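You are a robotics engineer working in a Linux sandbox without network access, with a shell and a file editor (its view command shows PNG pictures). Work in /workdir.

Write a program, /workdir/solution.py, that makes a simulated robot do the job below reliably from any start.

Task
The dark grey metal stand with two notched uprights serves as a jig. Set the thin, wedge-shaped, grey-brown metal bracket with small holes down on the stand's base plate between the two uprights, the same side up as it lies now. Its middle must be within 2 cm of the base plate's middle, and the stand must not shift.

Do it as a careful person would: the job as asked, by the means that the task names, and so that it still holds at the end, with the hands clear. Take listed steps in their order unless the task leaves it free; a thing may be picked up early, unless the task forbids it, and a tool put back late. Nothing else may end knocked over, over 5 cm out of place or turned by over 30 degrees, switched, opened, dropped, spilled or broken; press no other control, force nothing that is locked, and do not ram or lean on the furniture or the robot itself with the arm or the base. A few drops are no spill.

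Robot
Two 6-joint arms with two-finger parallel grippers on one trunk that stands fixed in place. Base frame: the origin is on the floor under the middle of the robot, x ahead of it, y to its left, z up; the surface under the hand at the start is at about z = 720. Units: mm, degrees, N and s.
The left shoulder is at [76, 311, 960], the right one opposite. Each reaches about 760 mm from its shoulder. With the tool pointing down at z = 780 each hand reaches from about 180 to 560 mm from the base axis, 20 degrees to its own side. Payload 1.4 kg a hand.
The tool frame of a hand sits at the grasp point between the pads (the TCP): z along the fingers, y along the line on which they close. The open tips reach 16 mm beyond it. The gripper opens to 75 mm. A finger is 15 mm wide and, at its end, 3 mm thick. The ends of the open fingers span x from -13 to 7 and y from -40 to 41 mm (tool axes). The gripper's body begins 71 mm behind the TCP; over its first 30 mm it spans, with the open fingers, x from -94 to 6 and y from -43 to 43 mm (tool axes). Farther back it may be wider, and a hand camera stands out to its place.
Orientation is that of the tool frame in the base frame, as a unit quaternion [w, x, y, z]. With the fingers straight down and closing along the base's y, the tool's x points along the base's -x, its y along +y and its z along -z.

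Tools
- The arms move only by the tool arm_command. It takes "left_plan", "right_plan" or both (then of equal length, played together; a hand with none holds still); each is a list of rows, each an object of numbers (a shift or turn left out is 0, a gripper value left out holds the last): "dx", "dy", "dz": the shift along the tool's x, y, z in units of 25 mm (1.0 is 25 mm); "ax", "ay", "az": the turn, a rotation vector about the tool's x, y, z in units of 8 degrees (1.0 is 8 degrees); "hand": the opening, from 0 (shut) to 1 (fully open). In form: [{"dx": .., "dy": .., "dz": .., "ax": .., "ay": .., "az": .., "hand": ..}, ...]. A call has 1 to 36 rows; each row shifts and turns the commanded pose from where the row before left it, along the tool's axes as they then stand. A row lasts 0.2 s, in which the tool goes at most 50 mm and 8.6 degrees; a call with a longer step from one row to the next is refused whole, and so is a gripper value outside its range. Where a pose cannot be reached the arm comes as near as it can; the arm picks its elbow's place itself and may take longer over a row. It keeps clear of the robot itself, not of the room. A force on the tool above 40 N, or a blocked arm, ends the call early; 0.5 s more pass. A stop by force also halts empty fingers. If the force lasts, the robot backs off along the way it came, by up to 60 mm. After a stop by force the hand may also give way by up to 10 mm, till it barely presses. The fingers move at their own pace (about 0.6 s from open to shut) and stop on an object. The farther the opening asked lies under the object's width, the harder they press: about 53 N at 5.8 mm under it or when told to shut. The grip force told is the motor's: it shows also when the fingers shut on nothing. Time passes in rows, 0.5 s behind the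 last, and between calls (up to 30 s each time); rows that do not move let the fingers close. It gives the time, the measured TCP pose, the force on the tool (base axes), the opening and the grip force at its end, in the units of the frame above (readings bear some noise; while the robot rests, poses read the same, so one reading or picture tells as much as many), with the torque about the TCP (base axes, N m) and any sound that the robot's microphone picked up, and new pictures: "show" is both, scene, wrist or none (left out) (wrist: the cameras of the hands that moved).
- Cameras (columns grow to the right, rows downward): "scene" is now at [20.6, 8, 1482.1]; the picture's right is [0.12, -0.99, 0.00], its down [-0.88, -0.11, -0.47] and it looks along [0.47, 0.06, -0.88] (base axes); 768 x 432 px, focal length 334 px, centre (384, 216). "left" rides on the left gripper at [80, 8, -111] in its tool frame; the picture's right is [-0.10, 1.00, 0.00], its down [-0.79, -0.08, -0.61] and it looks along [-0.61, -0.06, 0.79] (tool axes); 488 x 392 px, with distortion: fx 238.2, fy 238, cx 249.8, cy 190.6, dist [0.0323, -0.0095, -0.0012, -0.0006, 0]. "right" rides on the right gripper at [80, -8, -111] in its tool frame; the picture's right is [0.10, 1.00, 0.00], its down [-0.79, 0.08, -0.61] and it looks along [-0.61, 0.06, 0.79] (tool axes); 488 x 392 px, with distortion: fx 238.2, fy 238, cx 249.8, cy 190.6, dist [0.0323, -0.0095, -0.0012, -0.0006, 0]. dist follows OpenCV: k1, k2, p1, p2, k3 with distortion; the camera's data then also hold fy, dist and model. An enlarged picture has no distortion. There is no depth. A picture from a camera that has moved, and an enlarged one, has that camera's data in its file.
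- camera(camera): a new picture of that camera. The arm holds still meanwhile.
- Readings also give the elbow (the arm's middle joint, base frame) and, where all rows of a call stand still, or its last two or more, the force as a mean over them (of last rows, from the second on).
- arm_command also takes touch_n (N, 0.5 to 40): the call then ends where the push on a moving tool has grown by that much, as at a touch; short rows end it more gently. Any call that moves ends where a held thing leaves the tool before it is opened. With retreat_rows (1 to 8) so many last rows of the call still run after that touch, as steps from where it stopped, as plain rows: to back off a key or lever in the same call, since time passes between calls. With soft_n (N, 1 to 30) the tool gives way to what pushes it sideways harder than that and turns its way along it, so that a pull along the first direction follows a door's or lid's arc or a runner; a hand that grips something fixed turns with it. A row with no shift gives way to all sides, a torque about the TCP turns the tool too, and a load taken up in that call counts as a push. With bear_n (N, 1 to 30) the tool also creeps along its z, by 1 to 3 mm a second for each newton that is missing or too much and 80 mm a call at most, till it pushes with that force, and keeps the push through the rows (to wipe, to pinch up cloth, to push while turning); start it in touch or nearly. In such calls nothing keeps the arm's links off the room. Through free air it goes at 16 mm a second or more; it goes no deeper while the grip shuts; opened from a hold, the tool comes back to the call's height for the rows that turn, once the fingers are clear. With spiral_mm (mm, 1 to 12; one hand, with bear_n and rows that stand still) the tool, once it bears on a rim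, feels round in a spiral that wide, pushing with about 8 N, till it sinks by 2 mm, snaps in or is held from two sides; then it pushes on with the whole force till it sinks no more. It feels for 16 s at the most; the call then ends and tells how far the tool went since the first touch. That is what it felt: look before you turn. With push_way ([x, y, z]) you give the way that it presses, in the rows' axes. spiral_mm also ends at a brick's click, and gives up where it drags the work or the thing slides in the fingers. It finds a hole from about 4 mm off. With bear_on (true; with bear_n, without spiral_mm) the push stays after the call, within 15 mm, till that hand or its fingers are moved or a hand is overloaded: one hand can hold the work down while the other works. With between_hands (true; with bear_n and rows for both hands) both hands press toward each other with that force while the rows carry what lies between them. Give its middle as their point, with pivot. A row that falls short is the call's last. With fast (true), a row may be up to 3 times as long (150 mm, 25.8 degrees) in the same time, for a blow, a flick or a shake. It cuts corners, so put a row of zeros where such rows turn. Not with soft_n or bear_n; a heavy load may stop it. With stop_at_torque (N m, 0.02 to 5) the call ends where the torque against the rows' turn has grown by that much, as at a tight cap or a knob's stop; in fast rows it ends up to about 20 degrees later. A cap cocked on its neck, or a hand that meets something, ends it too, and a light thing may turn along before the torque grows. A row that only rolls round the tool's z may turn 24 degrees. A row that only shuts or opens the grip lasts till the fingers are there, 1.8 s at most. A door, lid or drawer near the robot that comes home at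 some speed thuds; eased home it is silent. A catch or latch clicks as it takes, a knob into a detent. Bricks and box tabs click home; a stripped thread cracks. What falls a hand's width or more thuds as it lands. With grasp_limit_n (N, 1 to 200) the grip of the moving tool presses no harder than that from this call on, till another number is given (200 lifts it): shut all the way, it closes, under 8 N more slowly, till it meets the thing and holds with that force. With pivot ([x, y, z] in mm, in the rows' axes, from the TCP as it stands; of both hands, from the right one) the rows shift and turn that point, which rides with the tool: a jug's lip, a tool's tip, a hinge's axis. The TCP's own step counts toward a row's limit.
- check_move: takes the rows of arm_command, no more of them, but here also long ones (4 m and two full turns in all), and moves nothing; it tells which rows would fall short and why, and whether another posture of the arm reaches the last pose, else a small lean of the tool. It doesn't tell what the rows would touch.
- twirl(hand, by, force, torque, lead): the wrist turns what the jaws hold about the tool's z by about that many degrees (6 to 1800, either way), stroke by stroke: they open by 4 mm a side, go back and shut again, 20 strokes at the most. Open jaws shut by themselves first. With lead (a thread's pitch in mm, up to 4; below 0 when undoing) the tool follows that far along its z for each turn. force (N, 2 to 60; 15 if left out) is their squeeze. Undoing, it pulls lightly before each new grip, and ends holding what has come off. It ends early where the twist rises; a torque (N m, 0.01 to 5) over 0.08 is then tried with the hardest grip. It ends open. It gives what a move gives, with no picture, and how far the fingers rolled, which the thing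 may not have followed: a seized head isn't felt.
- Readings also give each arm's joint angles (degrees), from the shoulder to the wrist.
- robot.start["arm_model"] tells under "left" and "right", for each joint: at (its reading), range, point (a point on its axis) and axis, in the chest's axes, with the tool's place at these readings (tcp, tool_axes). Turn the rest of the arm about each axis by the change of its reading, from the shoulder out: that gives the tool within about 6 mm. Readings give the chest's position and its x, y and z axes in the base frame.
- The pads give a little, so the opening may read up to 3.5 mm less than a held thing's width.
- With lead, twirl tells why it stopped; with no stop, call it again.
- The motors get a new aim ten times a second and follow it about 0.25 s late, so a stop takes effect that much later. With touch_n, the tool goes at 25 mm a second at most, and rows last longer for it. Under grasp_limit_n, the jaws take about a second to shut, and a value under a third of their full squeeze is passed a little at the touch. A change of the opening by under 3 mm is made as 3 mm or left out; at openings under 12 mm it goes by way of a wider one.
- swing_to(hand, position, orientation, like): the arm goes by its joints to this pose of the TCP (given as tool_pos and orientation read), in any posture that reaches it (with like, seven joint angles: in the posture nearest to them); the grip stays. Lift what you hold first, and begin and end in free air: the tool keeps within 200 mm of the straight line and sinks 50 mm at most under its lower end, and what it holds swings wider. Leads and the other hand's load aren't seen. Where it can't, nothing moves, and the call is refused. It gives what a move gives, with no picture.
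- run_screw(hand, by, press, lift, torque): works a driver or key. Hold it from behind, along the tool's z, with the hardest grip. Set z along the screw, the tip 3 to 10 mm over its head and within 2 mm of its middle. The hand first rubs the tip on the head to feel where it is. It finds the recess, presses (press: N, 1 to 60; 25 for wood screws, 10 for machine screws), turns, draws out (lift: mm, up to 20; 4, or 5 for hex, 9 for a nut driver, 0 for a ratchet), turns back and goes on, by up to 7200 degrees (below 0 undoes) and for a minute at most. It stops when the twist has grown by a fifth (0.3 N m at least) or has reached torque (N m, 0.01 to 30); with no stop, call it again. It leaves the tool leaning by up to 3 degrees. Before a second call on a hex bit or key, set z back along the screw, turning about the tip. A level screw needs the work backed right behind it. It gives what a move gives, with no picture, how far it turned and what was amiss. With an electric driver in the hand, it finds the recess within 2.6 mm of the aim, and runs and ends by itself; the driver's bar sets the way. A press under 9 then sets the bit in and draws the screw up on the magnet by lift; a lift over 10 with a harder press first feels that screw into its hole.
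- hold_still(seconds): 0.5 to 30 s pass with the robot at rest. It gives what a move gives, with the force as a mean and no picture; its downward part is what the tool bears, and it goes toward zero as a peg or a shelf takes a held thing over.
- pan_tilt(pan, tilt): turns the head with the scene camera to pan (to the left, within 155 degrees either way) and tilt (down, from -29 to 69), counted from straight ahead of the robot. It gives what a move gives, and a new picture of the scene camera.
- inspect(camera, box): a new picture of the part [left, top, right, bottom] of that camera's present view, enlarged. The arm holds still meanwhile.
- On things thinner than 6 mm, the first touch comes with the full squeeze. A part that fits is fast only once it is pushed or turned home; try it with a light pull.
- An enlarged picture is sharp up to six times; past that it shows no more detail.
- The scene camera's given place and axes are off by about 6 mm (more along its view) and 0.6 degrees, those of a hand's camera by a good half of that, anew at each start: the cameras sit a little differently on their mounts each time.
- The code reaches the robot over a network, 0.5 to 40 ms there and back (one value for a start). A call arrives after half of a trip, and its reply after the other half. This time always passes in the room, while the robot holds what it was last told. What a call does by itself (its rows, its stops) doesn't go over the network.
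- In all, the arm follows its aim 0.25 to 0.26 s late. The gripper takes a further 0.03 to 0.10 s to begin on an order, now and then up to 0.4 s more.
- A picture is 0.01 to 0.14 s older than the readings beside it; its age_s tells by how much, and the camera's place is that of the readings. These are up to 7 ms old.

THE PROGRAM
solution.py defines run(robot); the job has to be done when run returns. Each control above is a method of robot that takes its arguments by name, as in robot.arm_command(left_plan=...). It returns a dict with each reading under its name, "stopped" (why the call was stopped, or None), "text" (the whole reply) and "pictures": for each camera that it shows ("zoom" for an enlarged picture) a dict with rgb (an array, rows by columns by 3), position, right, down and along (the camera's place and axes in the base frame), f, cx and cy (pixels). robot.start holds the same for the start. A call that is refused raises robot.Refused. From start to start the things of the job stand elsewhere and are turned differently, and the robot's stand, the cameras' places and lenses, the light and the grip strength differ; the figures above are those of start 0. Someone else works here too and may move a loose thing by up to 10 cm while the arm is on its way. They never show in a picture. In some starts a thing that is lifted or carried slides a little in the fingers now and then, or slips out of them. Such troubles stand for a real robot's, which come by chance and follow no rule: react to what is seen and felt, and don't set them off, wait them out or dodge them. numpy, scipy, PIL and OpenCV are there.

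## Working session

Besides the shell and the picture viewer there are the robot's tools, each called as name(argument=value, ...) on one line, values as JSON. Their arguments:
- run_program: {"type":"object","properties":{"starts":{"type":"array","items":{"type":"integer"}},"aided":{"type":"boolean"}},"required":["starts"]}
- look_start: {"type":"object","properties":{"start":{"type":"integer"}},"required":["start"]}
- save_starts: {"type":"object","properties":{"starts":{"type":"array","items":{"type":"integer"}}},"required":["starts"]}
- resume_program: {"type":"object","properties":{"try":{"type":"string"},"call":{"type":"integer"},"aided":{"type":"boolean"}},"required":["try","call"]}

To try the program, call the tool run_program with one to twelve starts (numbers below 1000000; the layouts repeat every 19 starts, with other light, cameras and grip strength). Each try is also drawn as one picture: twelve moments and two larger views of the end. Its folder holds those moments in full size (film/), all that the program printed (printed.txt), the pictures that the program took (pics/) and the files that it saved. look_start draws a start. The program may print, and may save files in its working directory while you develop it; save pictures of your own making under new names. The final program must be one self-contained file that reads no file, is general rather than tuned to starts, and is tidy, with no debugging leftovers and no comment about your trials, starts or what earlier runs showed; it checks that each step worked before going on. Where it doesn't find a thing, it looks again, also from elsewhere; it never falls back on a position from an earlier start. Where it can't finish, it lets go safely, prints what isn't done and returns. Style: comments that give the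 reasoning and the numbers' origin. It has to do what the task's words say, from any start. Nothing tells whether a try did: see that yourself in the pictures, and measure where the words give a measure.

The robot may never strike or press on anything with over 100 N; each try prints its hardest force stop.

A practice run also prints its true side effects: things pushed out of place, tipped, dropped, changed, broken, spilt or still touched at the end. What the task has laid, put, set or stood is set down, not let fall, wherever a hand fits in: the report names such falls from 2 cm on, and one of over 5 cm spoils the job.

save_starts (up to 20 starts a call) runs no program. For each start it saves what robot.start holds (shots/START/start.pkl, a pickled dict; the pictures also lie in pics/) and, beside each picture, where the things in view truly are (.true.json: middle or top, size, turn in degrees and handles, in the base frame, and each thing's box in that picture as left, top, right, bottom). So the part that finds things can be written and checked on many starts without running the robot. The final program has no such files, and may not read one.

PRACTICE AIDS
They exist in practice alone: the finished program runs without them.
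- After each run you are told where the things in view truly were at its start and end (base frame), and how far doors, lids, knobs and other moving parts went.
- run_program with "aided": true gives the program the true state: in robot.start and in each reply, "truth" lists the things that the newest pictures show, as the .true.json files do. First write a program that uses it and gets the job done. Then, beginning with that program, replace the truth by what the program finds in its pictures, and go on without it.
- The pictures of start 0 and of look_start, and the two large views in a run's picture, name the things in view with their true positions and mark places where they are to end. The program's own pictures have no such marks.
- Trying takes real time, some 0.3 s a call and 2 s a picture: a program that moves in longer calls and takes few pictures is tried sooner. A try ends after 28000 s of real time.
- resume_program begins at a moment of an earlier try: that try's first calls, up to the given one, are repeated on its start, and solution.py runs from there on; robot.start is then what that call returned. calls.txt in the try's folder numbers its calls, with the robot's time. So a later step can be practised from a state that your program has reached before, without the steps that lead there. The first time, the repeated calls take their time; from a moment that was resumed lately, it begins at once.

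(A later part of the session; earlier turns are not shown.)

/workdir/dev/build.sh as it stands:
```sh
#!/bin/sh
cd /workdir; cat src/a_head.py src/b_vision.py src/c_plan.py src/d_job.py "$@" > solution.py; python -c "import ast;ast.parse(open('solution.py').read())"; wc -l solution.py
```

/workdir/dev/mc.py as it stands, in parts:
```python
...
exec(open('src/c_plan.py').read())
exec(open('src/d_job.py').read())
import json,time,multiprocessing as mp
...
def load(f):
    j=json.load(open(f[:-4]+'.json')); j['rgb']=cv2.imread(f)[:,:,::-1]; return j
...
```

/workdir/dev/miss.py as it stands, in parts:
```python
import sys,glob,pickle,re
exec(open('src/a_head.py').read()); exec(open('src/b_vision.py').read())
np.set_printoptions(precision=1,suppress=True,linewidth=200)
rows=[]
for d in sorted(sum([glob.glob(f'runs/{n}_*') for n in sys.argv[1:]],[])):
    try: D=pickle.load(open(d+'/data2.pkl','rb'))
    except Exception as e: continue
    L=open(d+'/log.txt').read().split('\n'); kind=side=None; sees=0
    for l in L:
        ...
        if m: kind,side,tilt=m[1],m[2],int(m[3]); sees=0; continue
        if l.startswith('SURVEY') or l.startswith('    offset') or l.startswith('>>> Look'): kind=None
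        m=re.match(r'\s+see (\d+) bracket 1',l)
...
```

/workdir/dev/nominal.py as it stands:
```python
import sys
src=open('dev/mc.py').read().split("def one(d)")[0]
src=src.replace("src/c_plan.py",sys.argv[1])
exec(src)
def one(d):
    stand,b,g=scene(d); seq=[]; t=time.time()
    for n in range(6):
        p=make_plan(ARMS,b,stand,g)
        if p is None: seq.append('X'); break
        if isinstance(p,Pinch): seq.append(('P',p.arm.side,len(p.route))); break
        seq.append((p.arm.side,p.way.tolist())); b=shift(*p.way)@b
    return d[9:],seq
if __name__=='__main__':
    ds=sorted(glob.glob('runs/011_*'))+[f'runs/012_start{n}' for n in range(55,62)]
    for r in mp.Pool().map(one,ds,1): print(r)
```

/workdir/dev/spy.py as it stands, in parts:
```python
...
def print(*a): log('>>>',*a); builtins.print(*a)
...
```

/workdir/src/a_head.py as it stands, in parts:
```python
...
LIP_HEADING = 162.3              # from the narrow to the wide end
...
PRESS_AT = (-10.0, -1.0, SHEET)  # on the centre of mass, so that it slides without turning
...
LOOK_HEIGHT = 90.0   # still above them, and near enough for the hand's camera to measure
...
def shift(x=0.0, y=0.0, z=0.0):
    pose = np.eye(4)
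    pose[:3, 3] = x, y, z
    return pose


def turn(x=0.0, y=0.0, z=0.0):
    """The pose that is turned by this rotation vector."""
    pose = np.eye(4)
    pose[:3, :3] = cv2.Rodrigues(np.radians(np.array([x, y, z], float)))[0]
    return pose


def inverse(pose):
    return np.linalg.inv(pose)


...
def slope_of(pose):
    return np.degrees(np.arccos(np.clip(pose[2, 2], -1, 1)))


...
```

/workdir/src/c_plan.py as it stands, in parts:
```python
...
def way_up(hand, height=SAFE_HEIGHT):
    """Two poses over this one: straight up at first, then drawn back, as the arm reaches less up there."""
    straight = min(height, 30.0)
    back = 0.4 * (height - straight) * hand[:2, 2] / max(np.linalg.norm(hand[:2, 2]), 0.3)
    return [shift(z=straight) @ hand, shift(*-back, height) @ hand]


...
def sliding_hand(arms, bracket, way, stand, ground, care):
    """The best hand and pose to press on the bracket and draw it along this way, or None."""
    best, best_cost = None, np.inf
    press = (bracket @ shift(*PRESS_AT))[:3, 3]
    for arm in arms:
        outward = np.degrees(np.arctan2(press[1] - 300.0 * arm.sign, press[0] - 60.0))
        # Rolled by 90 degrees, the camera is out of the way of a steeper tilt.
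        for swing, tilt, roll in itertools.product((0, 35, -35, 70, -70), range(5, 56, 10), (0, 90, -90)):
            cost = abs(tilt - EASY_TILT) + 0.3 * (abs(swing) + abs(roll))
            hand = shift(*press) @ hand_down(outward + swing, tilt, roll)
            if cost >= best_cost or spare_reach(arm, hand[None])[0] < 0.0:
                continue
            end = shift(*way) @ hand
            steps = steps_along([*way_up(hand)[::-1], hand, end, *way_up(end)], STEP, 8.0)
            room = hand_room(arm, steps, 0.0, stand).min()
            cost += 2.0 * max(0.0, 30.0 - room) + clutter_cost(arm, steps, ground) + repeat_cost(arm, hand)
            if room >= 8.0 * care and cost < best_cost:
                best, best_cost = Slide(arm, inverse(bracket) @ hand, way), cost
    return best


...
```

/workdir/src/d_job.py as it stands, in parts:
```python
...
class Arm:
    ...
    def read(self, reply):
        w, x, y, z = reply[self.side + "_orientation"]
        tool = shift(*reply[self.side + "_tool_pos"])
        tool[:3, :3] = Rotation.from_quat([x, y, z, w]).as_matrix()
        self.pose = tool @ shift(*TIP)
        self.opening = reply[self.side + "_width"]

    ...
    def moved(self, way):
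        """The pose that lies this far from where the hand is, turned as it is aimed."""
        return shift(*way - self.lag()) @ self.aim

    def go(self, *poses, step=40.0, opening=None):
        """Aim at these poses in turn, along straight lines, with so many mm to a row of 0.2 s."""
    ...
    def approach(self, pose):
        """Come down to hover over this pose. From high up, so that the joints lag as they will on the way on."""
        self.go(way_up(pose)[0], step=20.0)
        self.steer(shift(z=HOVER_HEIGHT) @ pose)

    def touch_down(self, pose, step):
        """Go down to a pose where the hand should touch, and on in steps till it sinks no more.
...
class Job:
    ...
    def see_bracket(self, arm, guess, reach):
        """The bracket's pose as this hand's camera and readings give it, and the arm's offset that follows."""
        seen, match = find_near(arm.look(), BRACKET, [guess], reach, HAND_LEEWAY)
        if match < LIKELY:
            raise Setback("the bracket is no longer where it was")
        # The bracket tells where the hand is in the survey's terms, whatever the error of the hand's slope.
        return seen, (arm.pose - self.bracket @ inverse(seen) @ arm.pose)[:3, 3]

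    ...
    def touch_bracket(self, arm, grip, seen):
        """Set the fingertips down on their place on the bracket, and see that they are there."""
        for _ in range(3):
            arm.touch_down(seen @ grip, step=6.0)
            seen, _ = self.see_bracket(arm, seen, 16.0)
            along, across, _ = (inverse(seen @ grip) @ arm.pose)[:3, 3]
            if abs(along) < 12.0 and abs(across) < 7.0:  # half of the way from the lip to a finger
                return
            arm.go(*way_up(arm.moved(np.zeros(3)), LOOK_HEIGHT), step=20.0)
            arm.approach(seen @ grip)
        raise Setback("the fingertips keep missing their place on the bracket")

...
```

View /workdir/runs/023_start141166/film.png

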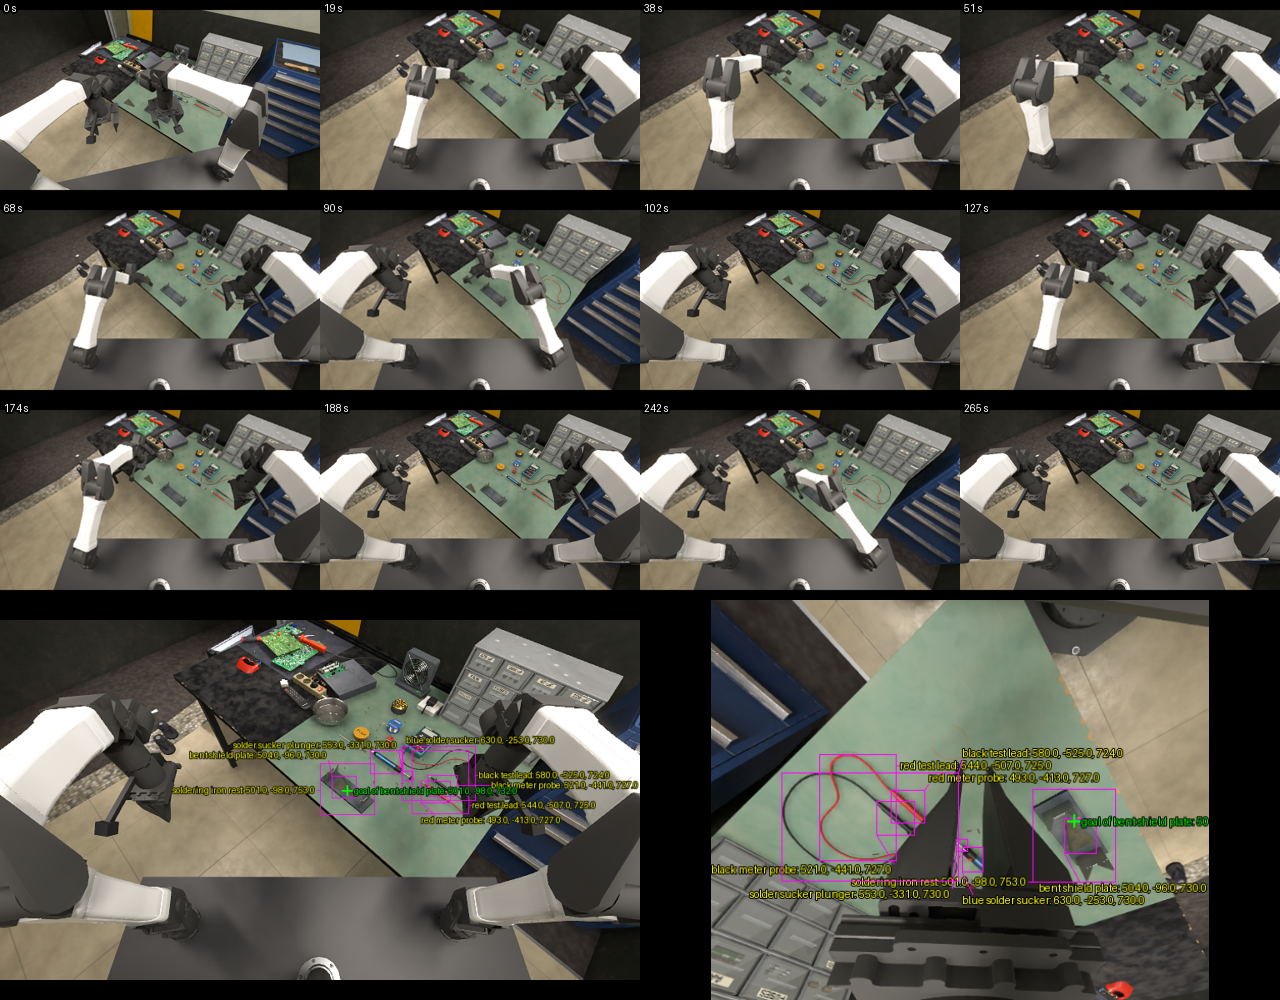

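```bash
cd /workdir && cat > dev/miss2.py <<'EOF'
import sys,glob,pickle,re
exec(open('src/a_head.py').read()); exec(open('src/b_vision.py').read())
np.set_printoptions(precision=1,suppress=True,linewidth=200)
rows=[]
def nums(s): return np.array(re.findall(r'-?\d+\.?\d*',s),float)
for d in sorted(sum([glob.glob(f'runs/{n}_*') for n in sys.argv[1:]],[])):
    try: D=pickle.load(open(d+'/data2.pkl','rb'))
    except Exception as e: continue
    L=open(d+'/log.txt').read().split('\n'); kind=None; cur=None; pos=None; pend=None
    for l in L:
        if l.startswith('SURVEY'):
            p=nums(l[l.index('['):l.index(']')])[:2]; yaw=float(l[l.index(']')+1:].split()[0])
            if pend is not None: pend['moved']=p-pos; pend['turn']=(yaw-yaw0+180)%360-180; pend=None
            pos,yaw0=p,yaw; kind=None
        m=re.match(r"PLAN \('Slide', \('(\w+)', (\d+), (-?\d+)\), (.*)",l)
        if m: kind=1; side,tilt,way=m[1],int(m[2]),nums(m[4]); sees=0; continue
        if l.startswith('    offset') and kind and cur: pend=cur; kind=None
        if l.startswith('>>> Look'): kind=None
        m=re.match(r'\s+see (\d+) bracket 1 match ([\d.]+)',l)
        if m and kind:
            sees+=1
            if sees>=3:
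                e=D[int(m[1])]; hand=e['arms'][side][0]
                miss=(inverse(e['pose']@shift(*PRESS_AT)@turn(z=LIP_HEADING))@hand)[:3,3]
                roll=0 if abs(hand[2,0])>abs(hand[2,1]) else int(90*np.sign(hand[2,1]))
                lean=(inverse(e['pose']@turn(z=LIP_HEADING))@hand)[:2,2]
                cur=dict(d=d[5:],side=side,tilt=tilt,roll=roll,miss=miss,way=way,match=m[2],lean=round(np.degrees(np.arctan2(lean[1],lean[0]))),seen_tilt=round(slope_of(inverse(e['pose'])@hand@turn(y=180)))); rows.append(cur)
for r in sorted(rows,key=lambda r:(r['roll'],r['tilt'])):
    print(r['d'].ljust(17),r['side'][0],'roll',r['roll'],'tilt',r['tilt'],r['seen_tilt'],'lean',r['lean'],r['match'],r['miss'],*(('way',r['way'],'err',r['moved']-r['way'],'turn',r['turn']) if 'moved' in r else ('rejected',)))
EOF
python dev/miss2.py 011 012 013 014 015 016 017 018 019 020 022 023; ls runs/023_start141166/film; ls runs/023_start141166/pics | grep right.png
```

```text
019_start61       r roll -90 tilt 15 17 lean 7 1.68 [4.3 2.4 3. ] way [100. 140.] err [-35.1   5.3] turn -62.0
020_start61       r roll -90 tilt 15 18 lean 27 1.59 [3.2 1.6 4.2] way [100. 120.] err [-18.   16.9] turn -65.0
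012_start55       r roll -90 tilt 25 28 lean -3 1.58 [4.7 1.3 2.7] way [-60.  40.] err [-2.2 -3. ] turn 0.0
011_start50       l roll -90 tilt 35 37 lean -46 1.74 [ 2.4 -5.1  4.6] rejected
011_start50       l roll -90 tilt 35 34 lean -47 1.74 [-0.3 -2.8 15.4] rejected
011_start50       l roll -90 tilt 35 36 lean -46 1.75 [ 2.8 -1.6  4.1] way [   0. -160.] err [4.2 6.3] turn 0.0
012_start58       l roll -90 tilt 35 36 lean -43 1.70 [ 1.  -4.9 -0.5] way [ -60. -180.] err [23.  28.6] turn 3.0
012_start777777   l roll -90 tilt 35 36 lean -46 1.75 [ 0.6 -2.  -1.7] way [   0. -160.] err [23.2 32.2] turn 21.0
013_start58       l roll -90 tilt 35 36 lean -43 1.73 [ 3.8 -4.3 -0.3] way [ -60. -180.] err [23.5 29.2] turn 6.0
013_start777777   l roll -90 tilt 35 37 lean -47 1.75 [ 1.5 -4.  -1.3] way [   0. -160.] err [6.  3.4] turn 0.0
022_start318251   l roll -90 tilt 35 37 lean -44 1.72 [ 4.8 -4.5  6.1] rejected
023_start141166   l roll -90 tilt 35 36 lean -46 1.74 [ 1.9 -5.9  7.1] rejected
023_start141166   l roll -90 tilt 35 36 lean -46 1.75 [ 7.2 -4.8  6.9] rejected
023_start141166   l roll -90 tilt 35 37 lean -46 1.75 [ 3.6 -2.8  6.7] rejected
023_start318251   l roll -90 tilt 35 37 lean -43 1.73 [ 2.6 -5.6  6.4] rejected
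023_start318251   l roll -90 tilt 35 36 lean -44 1.74 [ 5.6 -4.2  6.5] rejected
023_start318251   l roll -90 tilt 35 37 lean -45 1.74 [ 6.7 -5.1  6. ] rejected
023_start318251   l roll -90 tilt 35 38 lean -70 1.75 [-1.  -8.   8.7] rejected
023_start318251   l roll -90 tilt 35 38 lean -73 1.72 [  6.9 -11.2   9.5] rejected
023_start318251   l roll -90 tilt 35 37 lean -74 1.73 [  6.  -11.    9.3] rejected
023_start141166   l roll -90 tilt 45 47 lean -45 1.76 [ 1.1 -5.4  7.6] rejected
023_start141166   l roll -90 tilt 45 46 lean -46 1.76 [ 4.7 -1.9  6.9] rejected
023_start141166   l roll -90 tilt 45 47 lean -45 1.75 [ 3.9 -2.1  7.1] rejected
023_start141166   l roll -90 tilt 45 46 lean -43 1.77 [ 3.3 -3.   6.2] rejected
023_start141166   l roll -90 tilt 45 47 lean -44 1.75 [ 5.  -2.4  6.6] rejected
023_start141166   l roll -90 tilt 45 47 lean -44 1.74 [ 3.6 -2.4  6.2] rejected
019_start46       r roll 0 tilt 15 17 lean 28 1.68 [ 2.2  2.6 -0.5] way [ 20. -40.] err [-13.8  19.4] turn -10.0
019_start46       r roll 0 tilt 15 20 lean 12 1.66 [ 5.2  1.4 -4.2] way [ 20. -40.] err [-1.9 21.6] turn -14.0
019_start54       r roll 0 tilt 15 17 lean 8 1.80 [-5.1 -1.6  1.8] way [-40.  40.] err [7.4 0.9] turn 5.0
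019_start61       l roll 0 tilt 15 16 lean -127 1.60 [-0.5 -4.   2.3] way [-40. -20.] err [ 9.1 -0.1] turn 1.0
020_start54       r roll 0 tilt 15 17 lean 4 1.77 [-2.3  0.4  0.7] way [-40.  40.] err [ 3. -1.] turn -2.0
011_start47       l roll 0 tilt 25 26 lean -56 1.71 [ 1.5 -2.  -0. ] way [-40.   0.] err [-2.5  6.1] turn 1.0
012_start59       l roll 0 tilt 25 26 lean -47 1.73 [-0.1 -2.  -0.8] way [-80. -60.] err [-3.4 -0.5] turn -1.0
015_start2001     l roll 0 tilt 25 27 lean -51 1.77 [ 4.6 -3.5 -1.4] way [  0. -40.] err [4.5 0.8] turn 0.0
015_start60       l roll 0 tilt 25 26 lean -48 1.72 [ 2.7 -1.5 -4. ] way [-40. -80.] err [5.8 0.9] turn -1.0
016_start46       r roll 0 tilt 25 27 lean 83 1.60 [0.  2.8 0.6] way [-20. -40.] err [-4.8  0.9] turn -2.0
016_start61       l roll 0 tilt 25 27 lean 28 1.68 [5.  2.4 3.6] way [-40.   0.] err [-0.9  5.4] turn 0.0
018_start42       l roll 0 tilt 25 26 lean 28 1.68 [ 2.4  2.6 -1.6] way [-40.   0.] err [-2.   2.4] turn 0.0
018_start46       r roll 0 tilt 25 26 lean 84 1.61 [-0.3  3.   0.8] way [-20. -40.] err [-6.8  0.7] turn -9.0
018_start61       l roll 0 tilt 25 27 lean 33 1.66 [4.3 3.9 3.2] way [-40.   0.] err [-5.1  2.1] turn 0.0
018_start65       r roll 0 tilt 25 26 lean 82 1.54 [-0.   5.  -1.5] way [  0. -40.] err [-4.7 -3.2] turn -4.0
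019_start61       r roll 0 tilt 25 27 lean 37 1.51 [3.1 1.1 4.2] way [ 20. -40.] err [-7.1 31.9] turn -26.0
011_start49       l roll 0 tilt 35 37 lean -49 1.51 [ 2.7 -2.2 -0.6] way [  0. -60.] err [4.8 4.5] turn 1.0
011_start49       l roll 0 tilt 35 38 lean -55 1.70 [ 2.3 -3.9 -0.2] way [-40. -20.] err [-1.3  2. ] turn -1.0
011_start53       l roll 0 tilt 35 38 lean -47 1.66 [ 3.  -3.3  0.2] way [-60. -40.] err [-3.   4.1] turn 0.0
012_start400003   l roll 0 tilt 35 37 lean -48 1.69 [ 4.  -3.7  2. ] way [-60. -40.] err [0.7 1. ] turn 0.0
012_start56       l roll 0 tilt 35 37 lean -50 1.71 [ 1.2 -1.1  0.4] way [-120. -120.] err [-7.8 -2.7] turn 0.0
012_start57       l roll 0 tilt 35 36 lean -39 1.72 [ 6.2 -0.6  0.7] way [-120. -120.] err [-6.3 -5.1] turn 1.0
012_start60       l roll 0 tilt 35 37 lean -46 1.69 [ 4.2 -1.2 -3. ] way [ -40. -100.] err [4.7 1.3] turn 0.0
013_start56       l roll 0 tilt 35 38 lean -50 1.71 [ 1.9 -1.3  0.5] way [-120. -120.] err [-5.  -4.1] turn -1.0
014_start56       l roll 0 tilt 35 38 lean -51 1.73 [ 2.1 -2.5  0.4] way [-100. -100.] err [-6.9 -2.6] turn -1.0
014_start60       l roll 0 tilt 35 37 lean -44 1.70 [ 2.7 -2.2 -3.2] way [ -40. -100.] err [ 4.7 11.2] turn -1.0
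015_start53       l roll 0 tilt 35 38 lean -48 1.66 [ 2.6 -3.6  0.3] way [-60. -40.] err [-3.5 16. ] turn -1.0
015_start56       l roll 0 tilt 35 37 lean -50 1.71 [ 0.3 -0.5  0.1] way [-120. -120.] err [-8.1 -1.2] turn 3.0
016_start49       l roll 0 tilt 35 37 lean -50 1.71 [ 2.5 -4.2 -0.1] way [  0. -60.] err [4.8 1.7] turn -1.0
016_start49       l roll 0 tilt 35 38 lean -54 1.71 [ 1.9 -2.1 -0.7] way [-40. -20.] err [0.  0.8] turn 0.0
016_start54       l roll 0 tilt 35 37 lean -58 1.64 [-0.6 -1.9 -1.9] way [-40.  20.] err [5.5 0.2] turn 0.0
016_start60       l roll 0 tilt 35 37 lean -46 1.69 [ 4.  -2.8 -3. ] way [ -40. -100.] err [4.8 0.7] turn 1.0
019_start54       l roll 0 tilt 35 37 lean -57 1.72 [ 2.6 -3.5  4.3] way [-40.  20.] err [ 7.  -2.2] turn 0.0
020_start61       l roll 0 tilt 35 36 lean -91 1.37 [-2.1 -5.7 -5.2] way [100. 120.] err [-64.9 -54.5] turn -61.0
023_start141166   l roll 0 tilt 35 36 lean -44 1.74 [ 3.3 -3.2  3.6] way [-80. -20.] err [-1.4 -0.8] turn -1.0
023_start307229   l roll 0 tilt 35 36 lean -50 1.66 [ 3.  -3.9 -3. ] way [-120. -120.] err [-3.9 -0.6] turn -2.0
023_start584267   r roll 0 tilt 35 38 lean -35 1.59 [ 5.  -2.1  0.8] way [-60.  40.] err [ 0.2 -3.4] turn 0.0
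023_start808291   l roll 0 tilt 35 39 lean -47 1.73 [ 2.9 -5.8  2. ] way [-120.  -60.] err [-4.9  4.2] turn 0.0
022_start318251   l roll 0 tilt 45 48 lean -43 1.50 [ 3.9 -7.7  0.8] way [ -60. -180.] err [ 71.2 147. ] turn 10.0
023_start318251   l roll 0 tilt 45 48 lean -47 1.40 [  2.6 -10.5  -0.1] way [ -40. -180.] err [ 42.2 111.5] turn 18.0
012_start30017    l roll 90 tilt 35 36 lean -55 1.77 [ 1.7 -2.9  0.4] way [-40.  20.] err [-0.2  3.3] turn 0.0
012_start58       r roll 90 tilt 35 36 lean -9 1.66 [5.8 1.  2.8] way [-40. -20.] err [-5.4  2.9] turn 0.0
012_start777777   r roll 90 tilt 35 36 lean -24 1.76 [ 5.6  2.9 -4.3] way [-40.   0.] err [-2.9 -4. ] turn 3.0
013_start58       r roll 90 tilt 35 37 lean -10 1.64 [6.8 4.3 3. ] way [-40. -20.] err [-1.7  0.7] turn 0.0
014_start58       l roll 90 tilt 35 38 lean -40 1.82 [ 2.6 -3.4  0.9] way [-100.  -80.] err [-2.7  5.3] turn -1.0
022_start318251   l roll 90 tilt 35 39 lean -54 1.78 [ 3.  -6.5  9.2] rejected
022_start318251   l roll 90 tilt 35 38 lean -55 1.79 [ 1.3 -3.4  7.7] rejected
022_start318251   l roll 90 tilt 35 36 lean -55 1.81 [ 0.7 -1.9  5.3] way [ -80. -100.] err [7.6 3. ] turn 0.0
023_start318251   l roll 90 tilt 35 38 lean -80 1.75 [-1.7 -3.9  4.7] way [-80. -80.] err [-1.   5.1] turn -5.0
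022_start318251   l roll 90 tilt 45 47 lean -43 1.78 [ 5.  -4.6  8.9] rejected
00_0s.png
01_19s.png
02_38s.png
03_51s.png
04_68s.png
05_90s.png
06_102s.png
07_127s.png
08_174s.png
09_188s.png
10_242s.png
11_265s.png
000_right.png
082_right.png
086_right.png
155_right.png
164_right.png
169_right.png
172_right.png
175_right.png
178_right.png
181_right.png
183_right.png
```

```bash
cd /workdir && python - <<'EOF'
import cv2,numpy as np
a=cv2.imread('runs/023_start141166/pics/082_right.png'); b=cv2.imread('runs/023_start141166/pics/086_right.png')
f=cv2.imread('runs/023_start141166/film/05_90s.png'); print(f.shape,a.shape)
h,w=f.shape[:2]; c=cv2.resize(f[int(.15*h):int(.7*h),int(.35*w):int(.75*w)],(508,392))
cv2.imwrite('v/tilt55.png',np.hstack([a,b,c]))
EOF
```

```text
(400, 640, 3) (392, 488, 3)
```

View /workdir/v/tilt55.png

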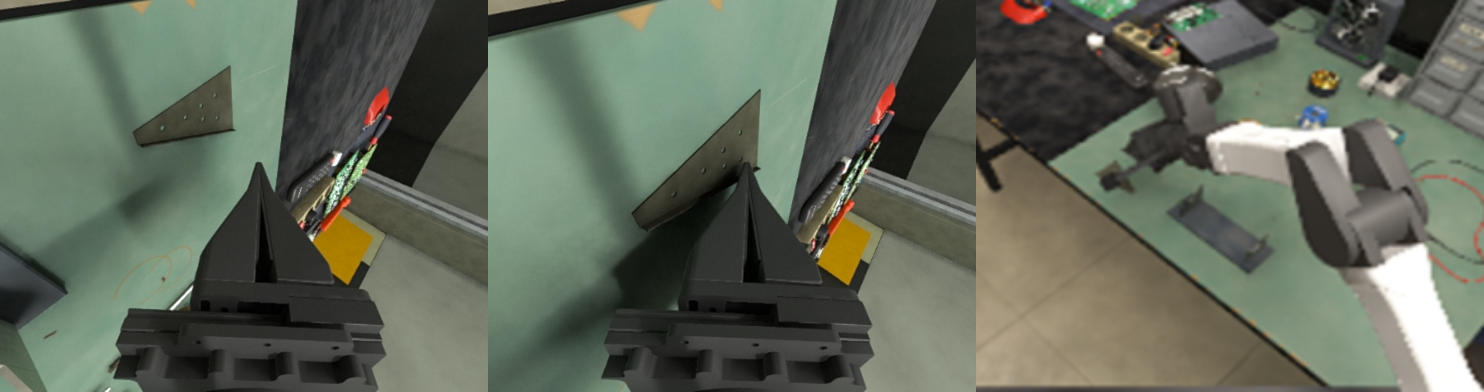

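```bash
cd /workdir && python - <<'EOF'
def edit(f,pairs):
    s=open(f).read()
    for a,b in pairs:
        assert s.count(a)==1,a
        s=s.replace(a,b)
    open(f,'w').write(s)
edit('src/c_plan.py',[('''        # Rolled by 90 degrees, the camera is out of the way of a steeper tilt.
        for swing, tilt, roll in itertools.product((0, 35, -35, 70, -70), range(5, 56, 10), (0, 90, -90)):
''','''        for swing, (tilt, roll) in itertools.product((0, 35, -35, 70, -70), leans):
'''),
('''    press = (bracket @ shift(*PRESS_AT))[:3, 3]
''','''    press = (bracket @ shift(*PRESS_AT))[:3, 3]
    # Rolled by 90 degrees, the camera allows a steeper tilt; beyond 45 the gripper's body would touch first.
    leans = [(tilt, roll) for tilt in range(5, 46, 10) for roll in (0, 90, -90) if roll or tilt <= 35]
''')])
edit('src/d_job.py',[('''        for _ in range(3):
            arm.touch_down(seen @ grip, step=6.0)
            seen, _ = self.see_bracket(arm, seen, 16.0)
            along, across, _ = (inverse(seen @ grip) @ arm.pose)[:3, 3]
            if abs(along) < 12.0 and abs(across) < 7.0:  # half of the way from the lip to a finger
                return
            arm.go(*way_up(arm.moved(np.zeros(3)), LOOK_HEIGHT), step=20.0)
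            arm.approach(seen @ grip)
''','''        allowance = np.zeros(2)
        for _ in range(3):
            arm.touch_down(shift(*allowance) @ seen @ grip, step=6.0)
            seen, _ = self.see_bracket(arm, seen, 16.0)
            miss = (arm.pose - seen @ grip)[:2, 3]
            along, across = miss @ (seen @ turn(z=LIP_HEADING))[:2, :2]
            if abs(along) < 12.0 and abs(across) < 7.0:  # half of the way from the lip to a finger
                return
            allowance -= 0.7 * miss  # most of it is the wrist giving way, which it will do again
            arm.go(*way_up(arm.moved(np.zeros(3)), LOOK_HEIGHT), step=20.0)
            arm.approach(shift(*allowance) @ seen @ grip)
''')])
EOF
python dev/nominal.py src/c_plan.py > /tmp/n_c.txt; echo DIFF; diff /tmp/n_a.txt /tmp/n_c.txt; time python dev/mc.py 20 30 > /tmp/mc.txt; grep -A40 Counter /tmp/mc.txt
```

```text
DIFF
Counter({(False, 'sP'): 149, (False, 'P'): 94, (True, 'P'): 43, (True, 'sP'): 35, (False, 'ssP'): 30, (True, 'ssP'): 12, (False, 'sssP'): 9, (False, 'ssssP'): 3, (True, 'X'): 3, (True, 'sssP'): 1, (True, 'ssssP'): 1})
max time [8.4, 8.6, 8.8, 11.2, 12.0]
('start60', True, 'X', 6.4, [605.0, 117.0], -135, [675.0, -39.0], [605.0, 117.0], -135)
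('start60', True, 'X', 6.7, [605.0, 117.0], -135, [697.0, -63.0], [605.0, 117.0], -135)
('start60', True, 'X', 6.2, [605.0, 117.0], -135, [668.0, -67.0], [605.0, 117.0], -135)
real	3m13.948s
user	5m17.765s
sys	0m0.834s
```

```bash
cd /workdir && dev/build.sh dev/spy.py; python -c "
for n in (318251,141166,474297,677264,127160,714854,310655,19*4001+1,19*27113+15,19*33331+12,19*12007+1,19*45671+15): print(n,n%19,end='; ')"
```

```text
1031 solution.py
318251 1; 141166 15; 474297 0; 677264 9; 127160 12; 714854 17; 310655 5; 76020 1; 515162 15; 633301 12; 228134 1; 867764 15; 
```

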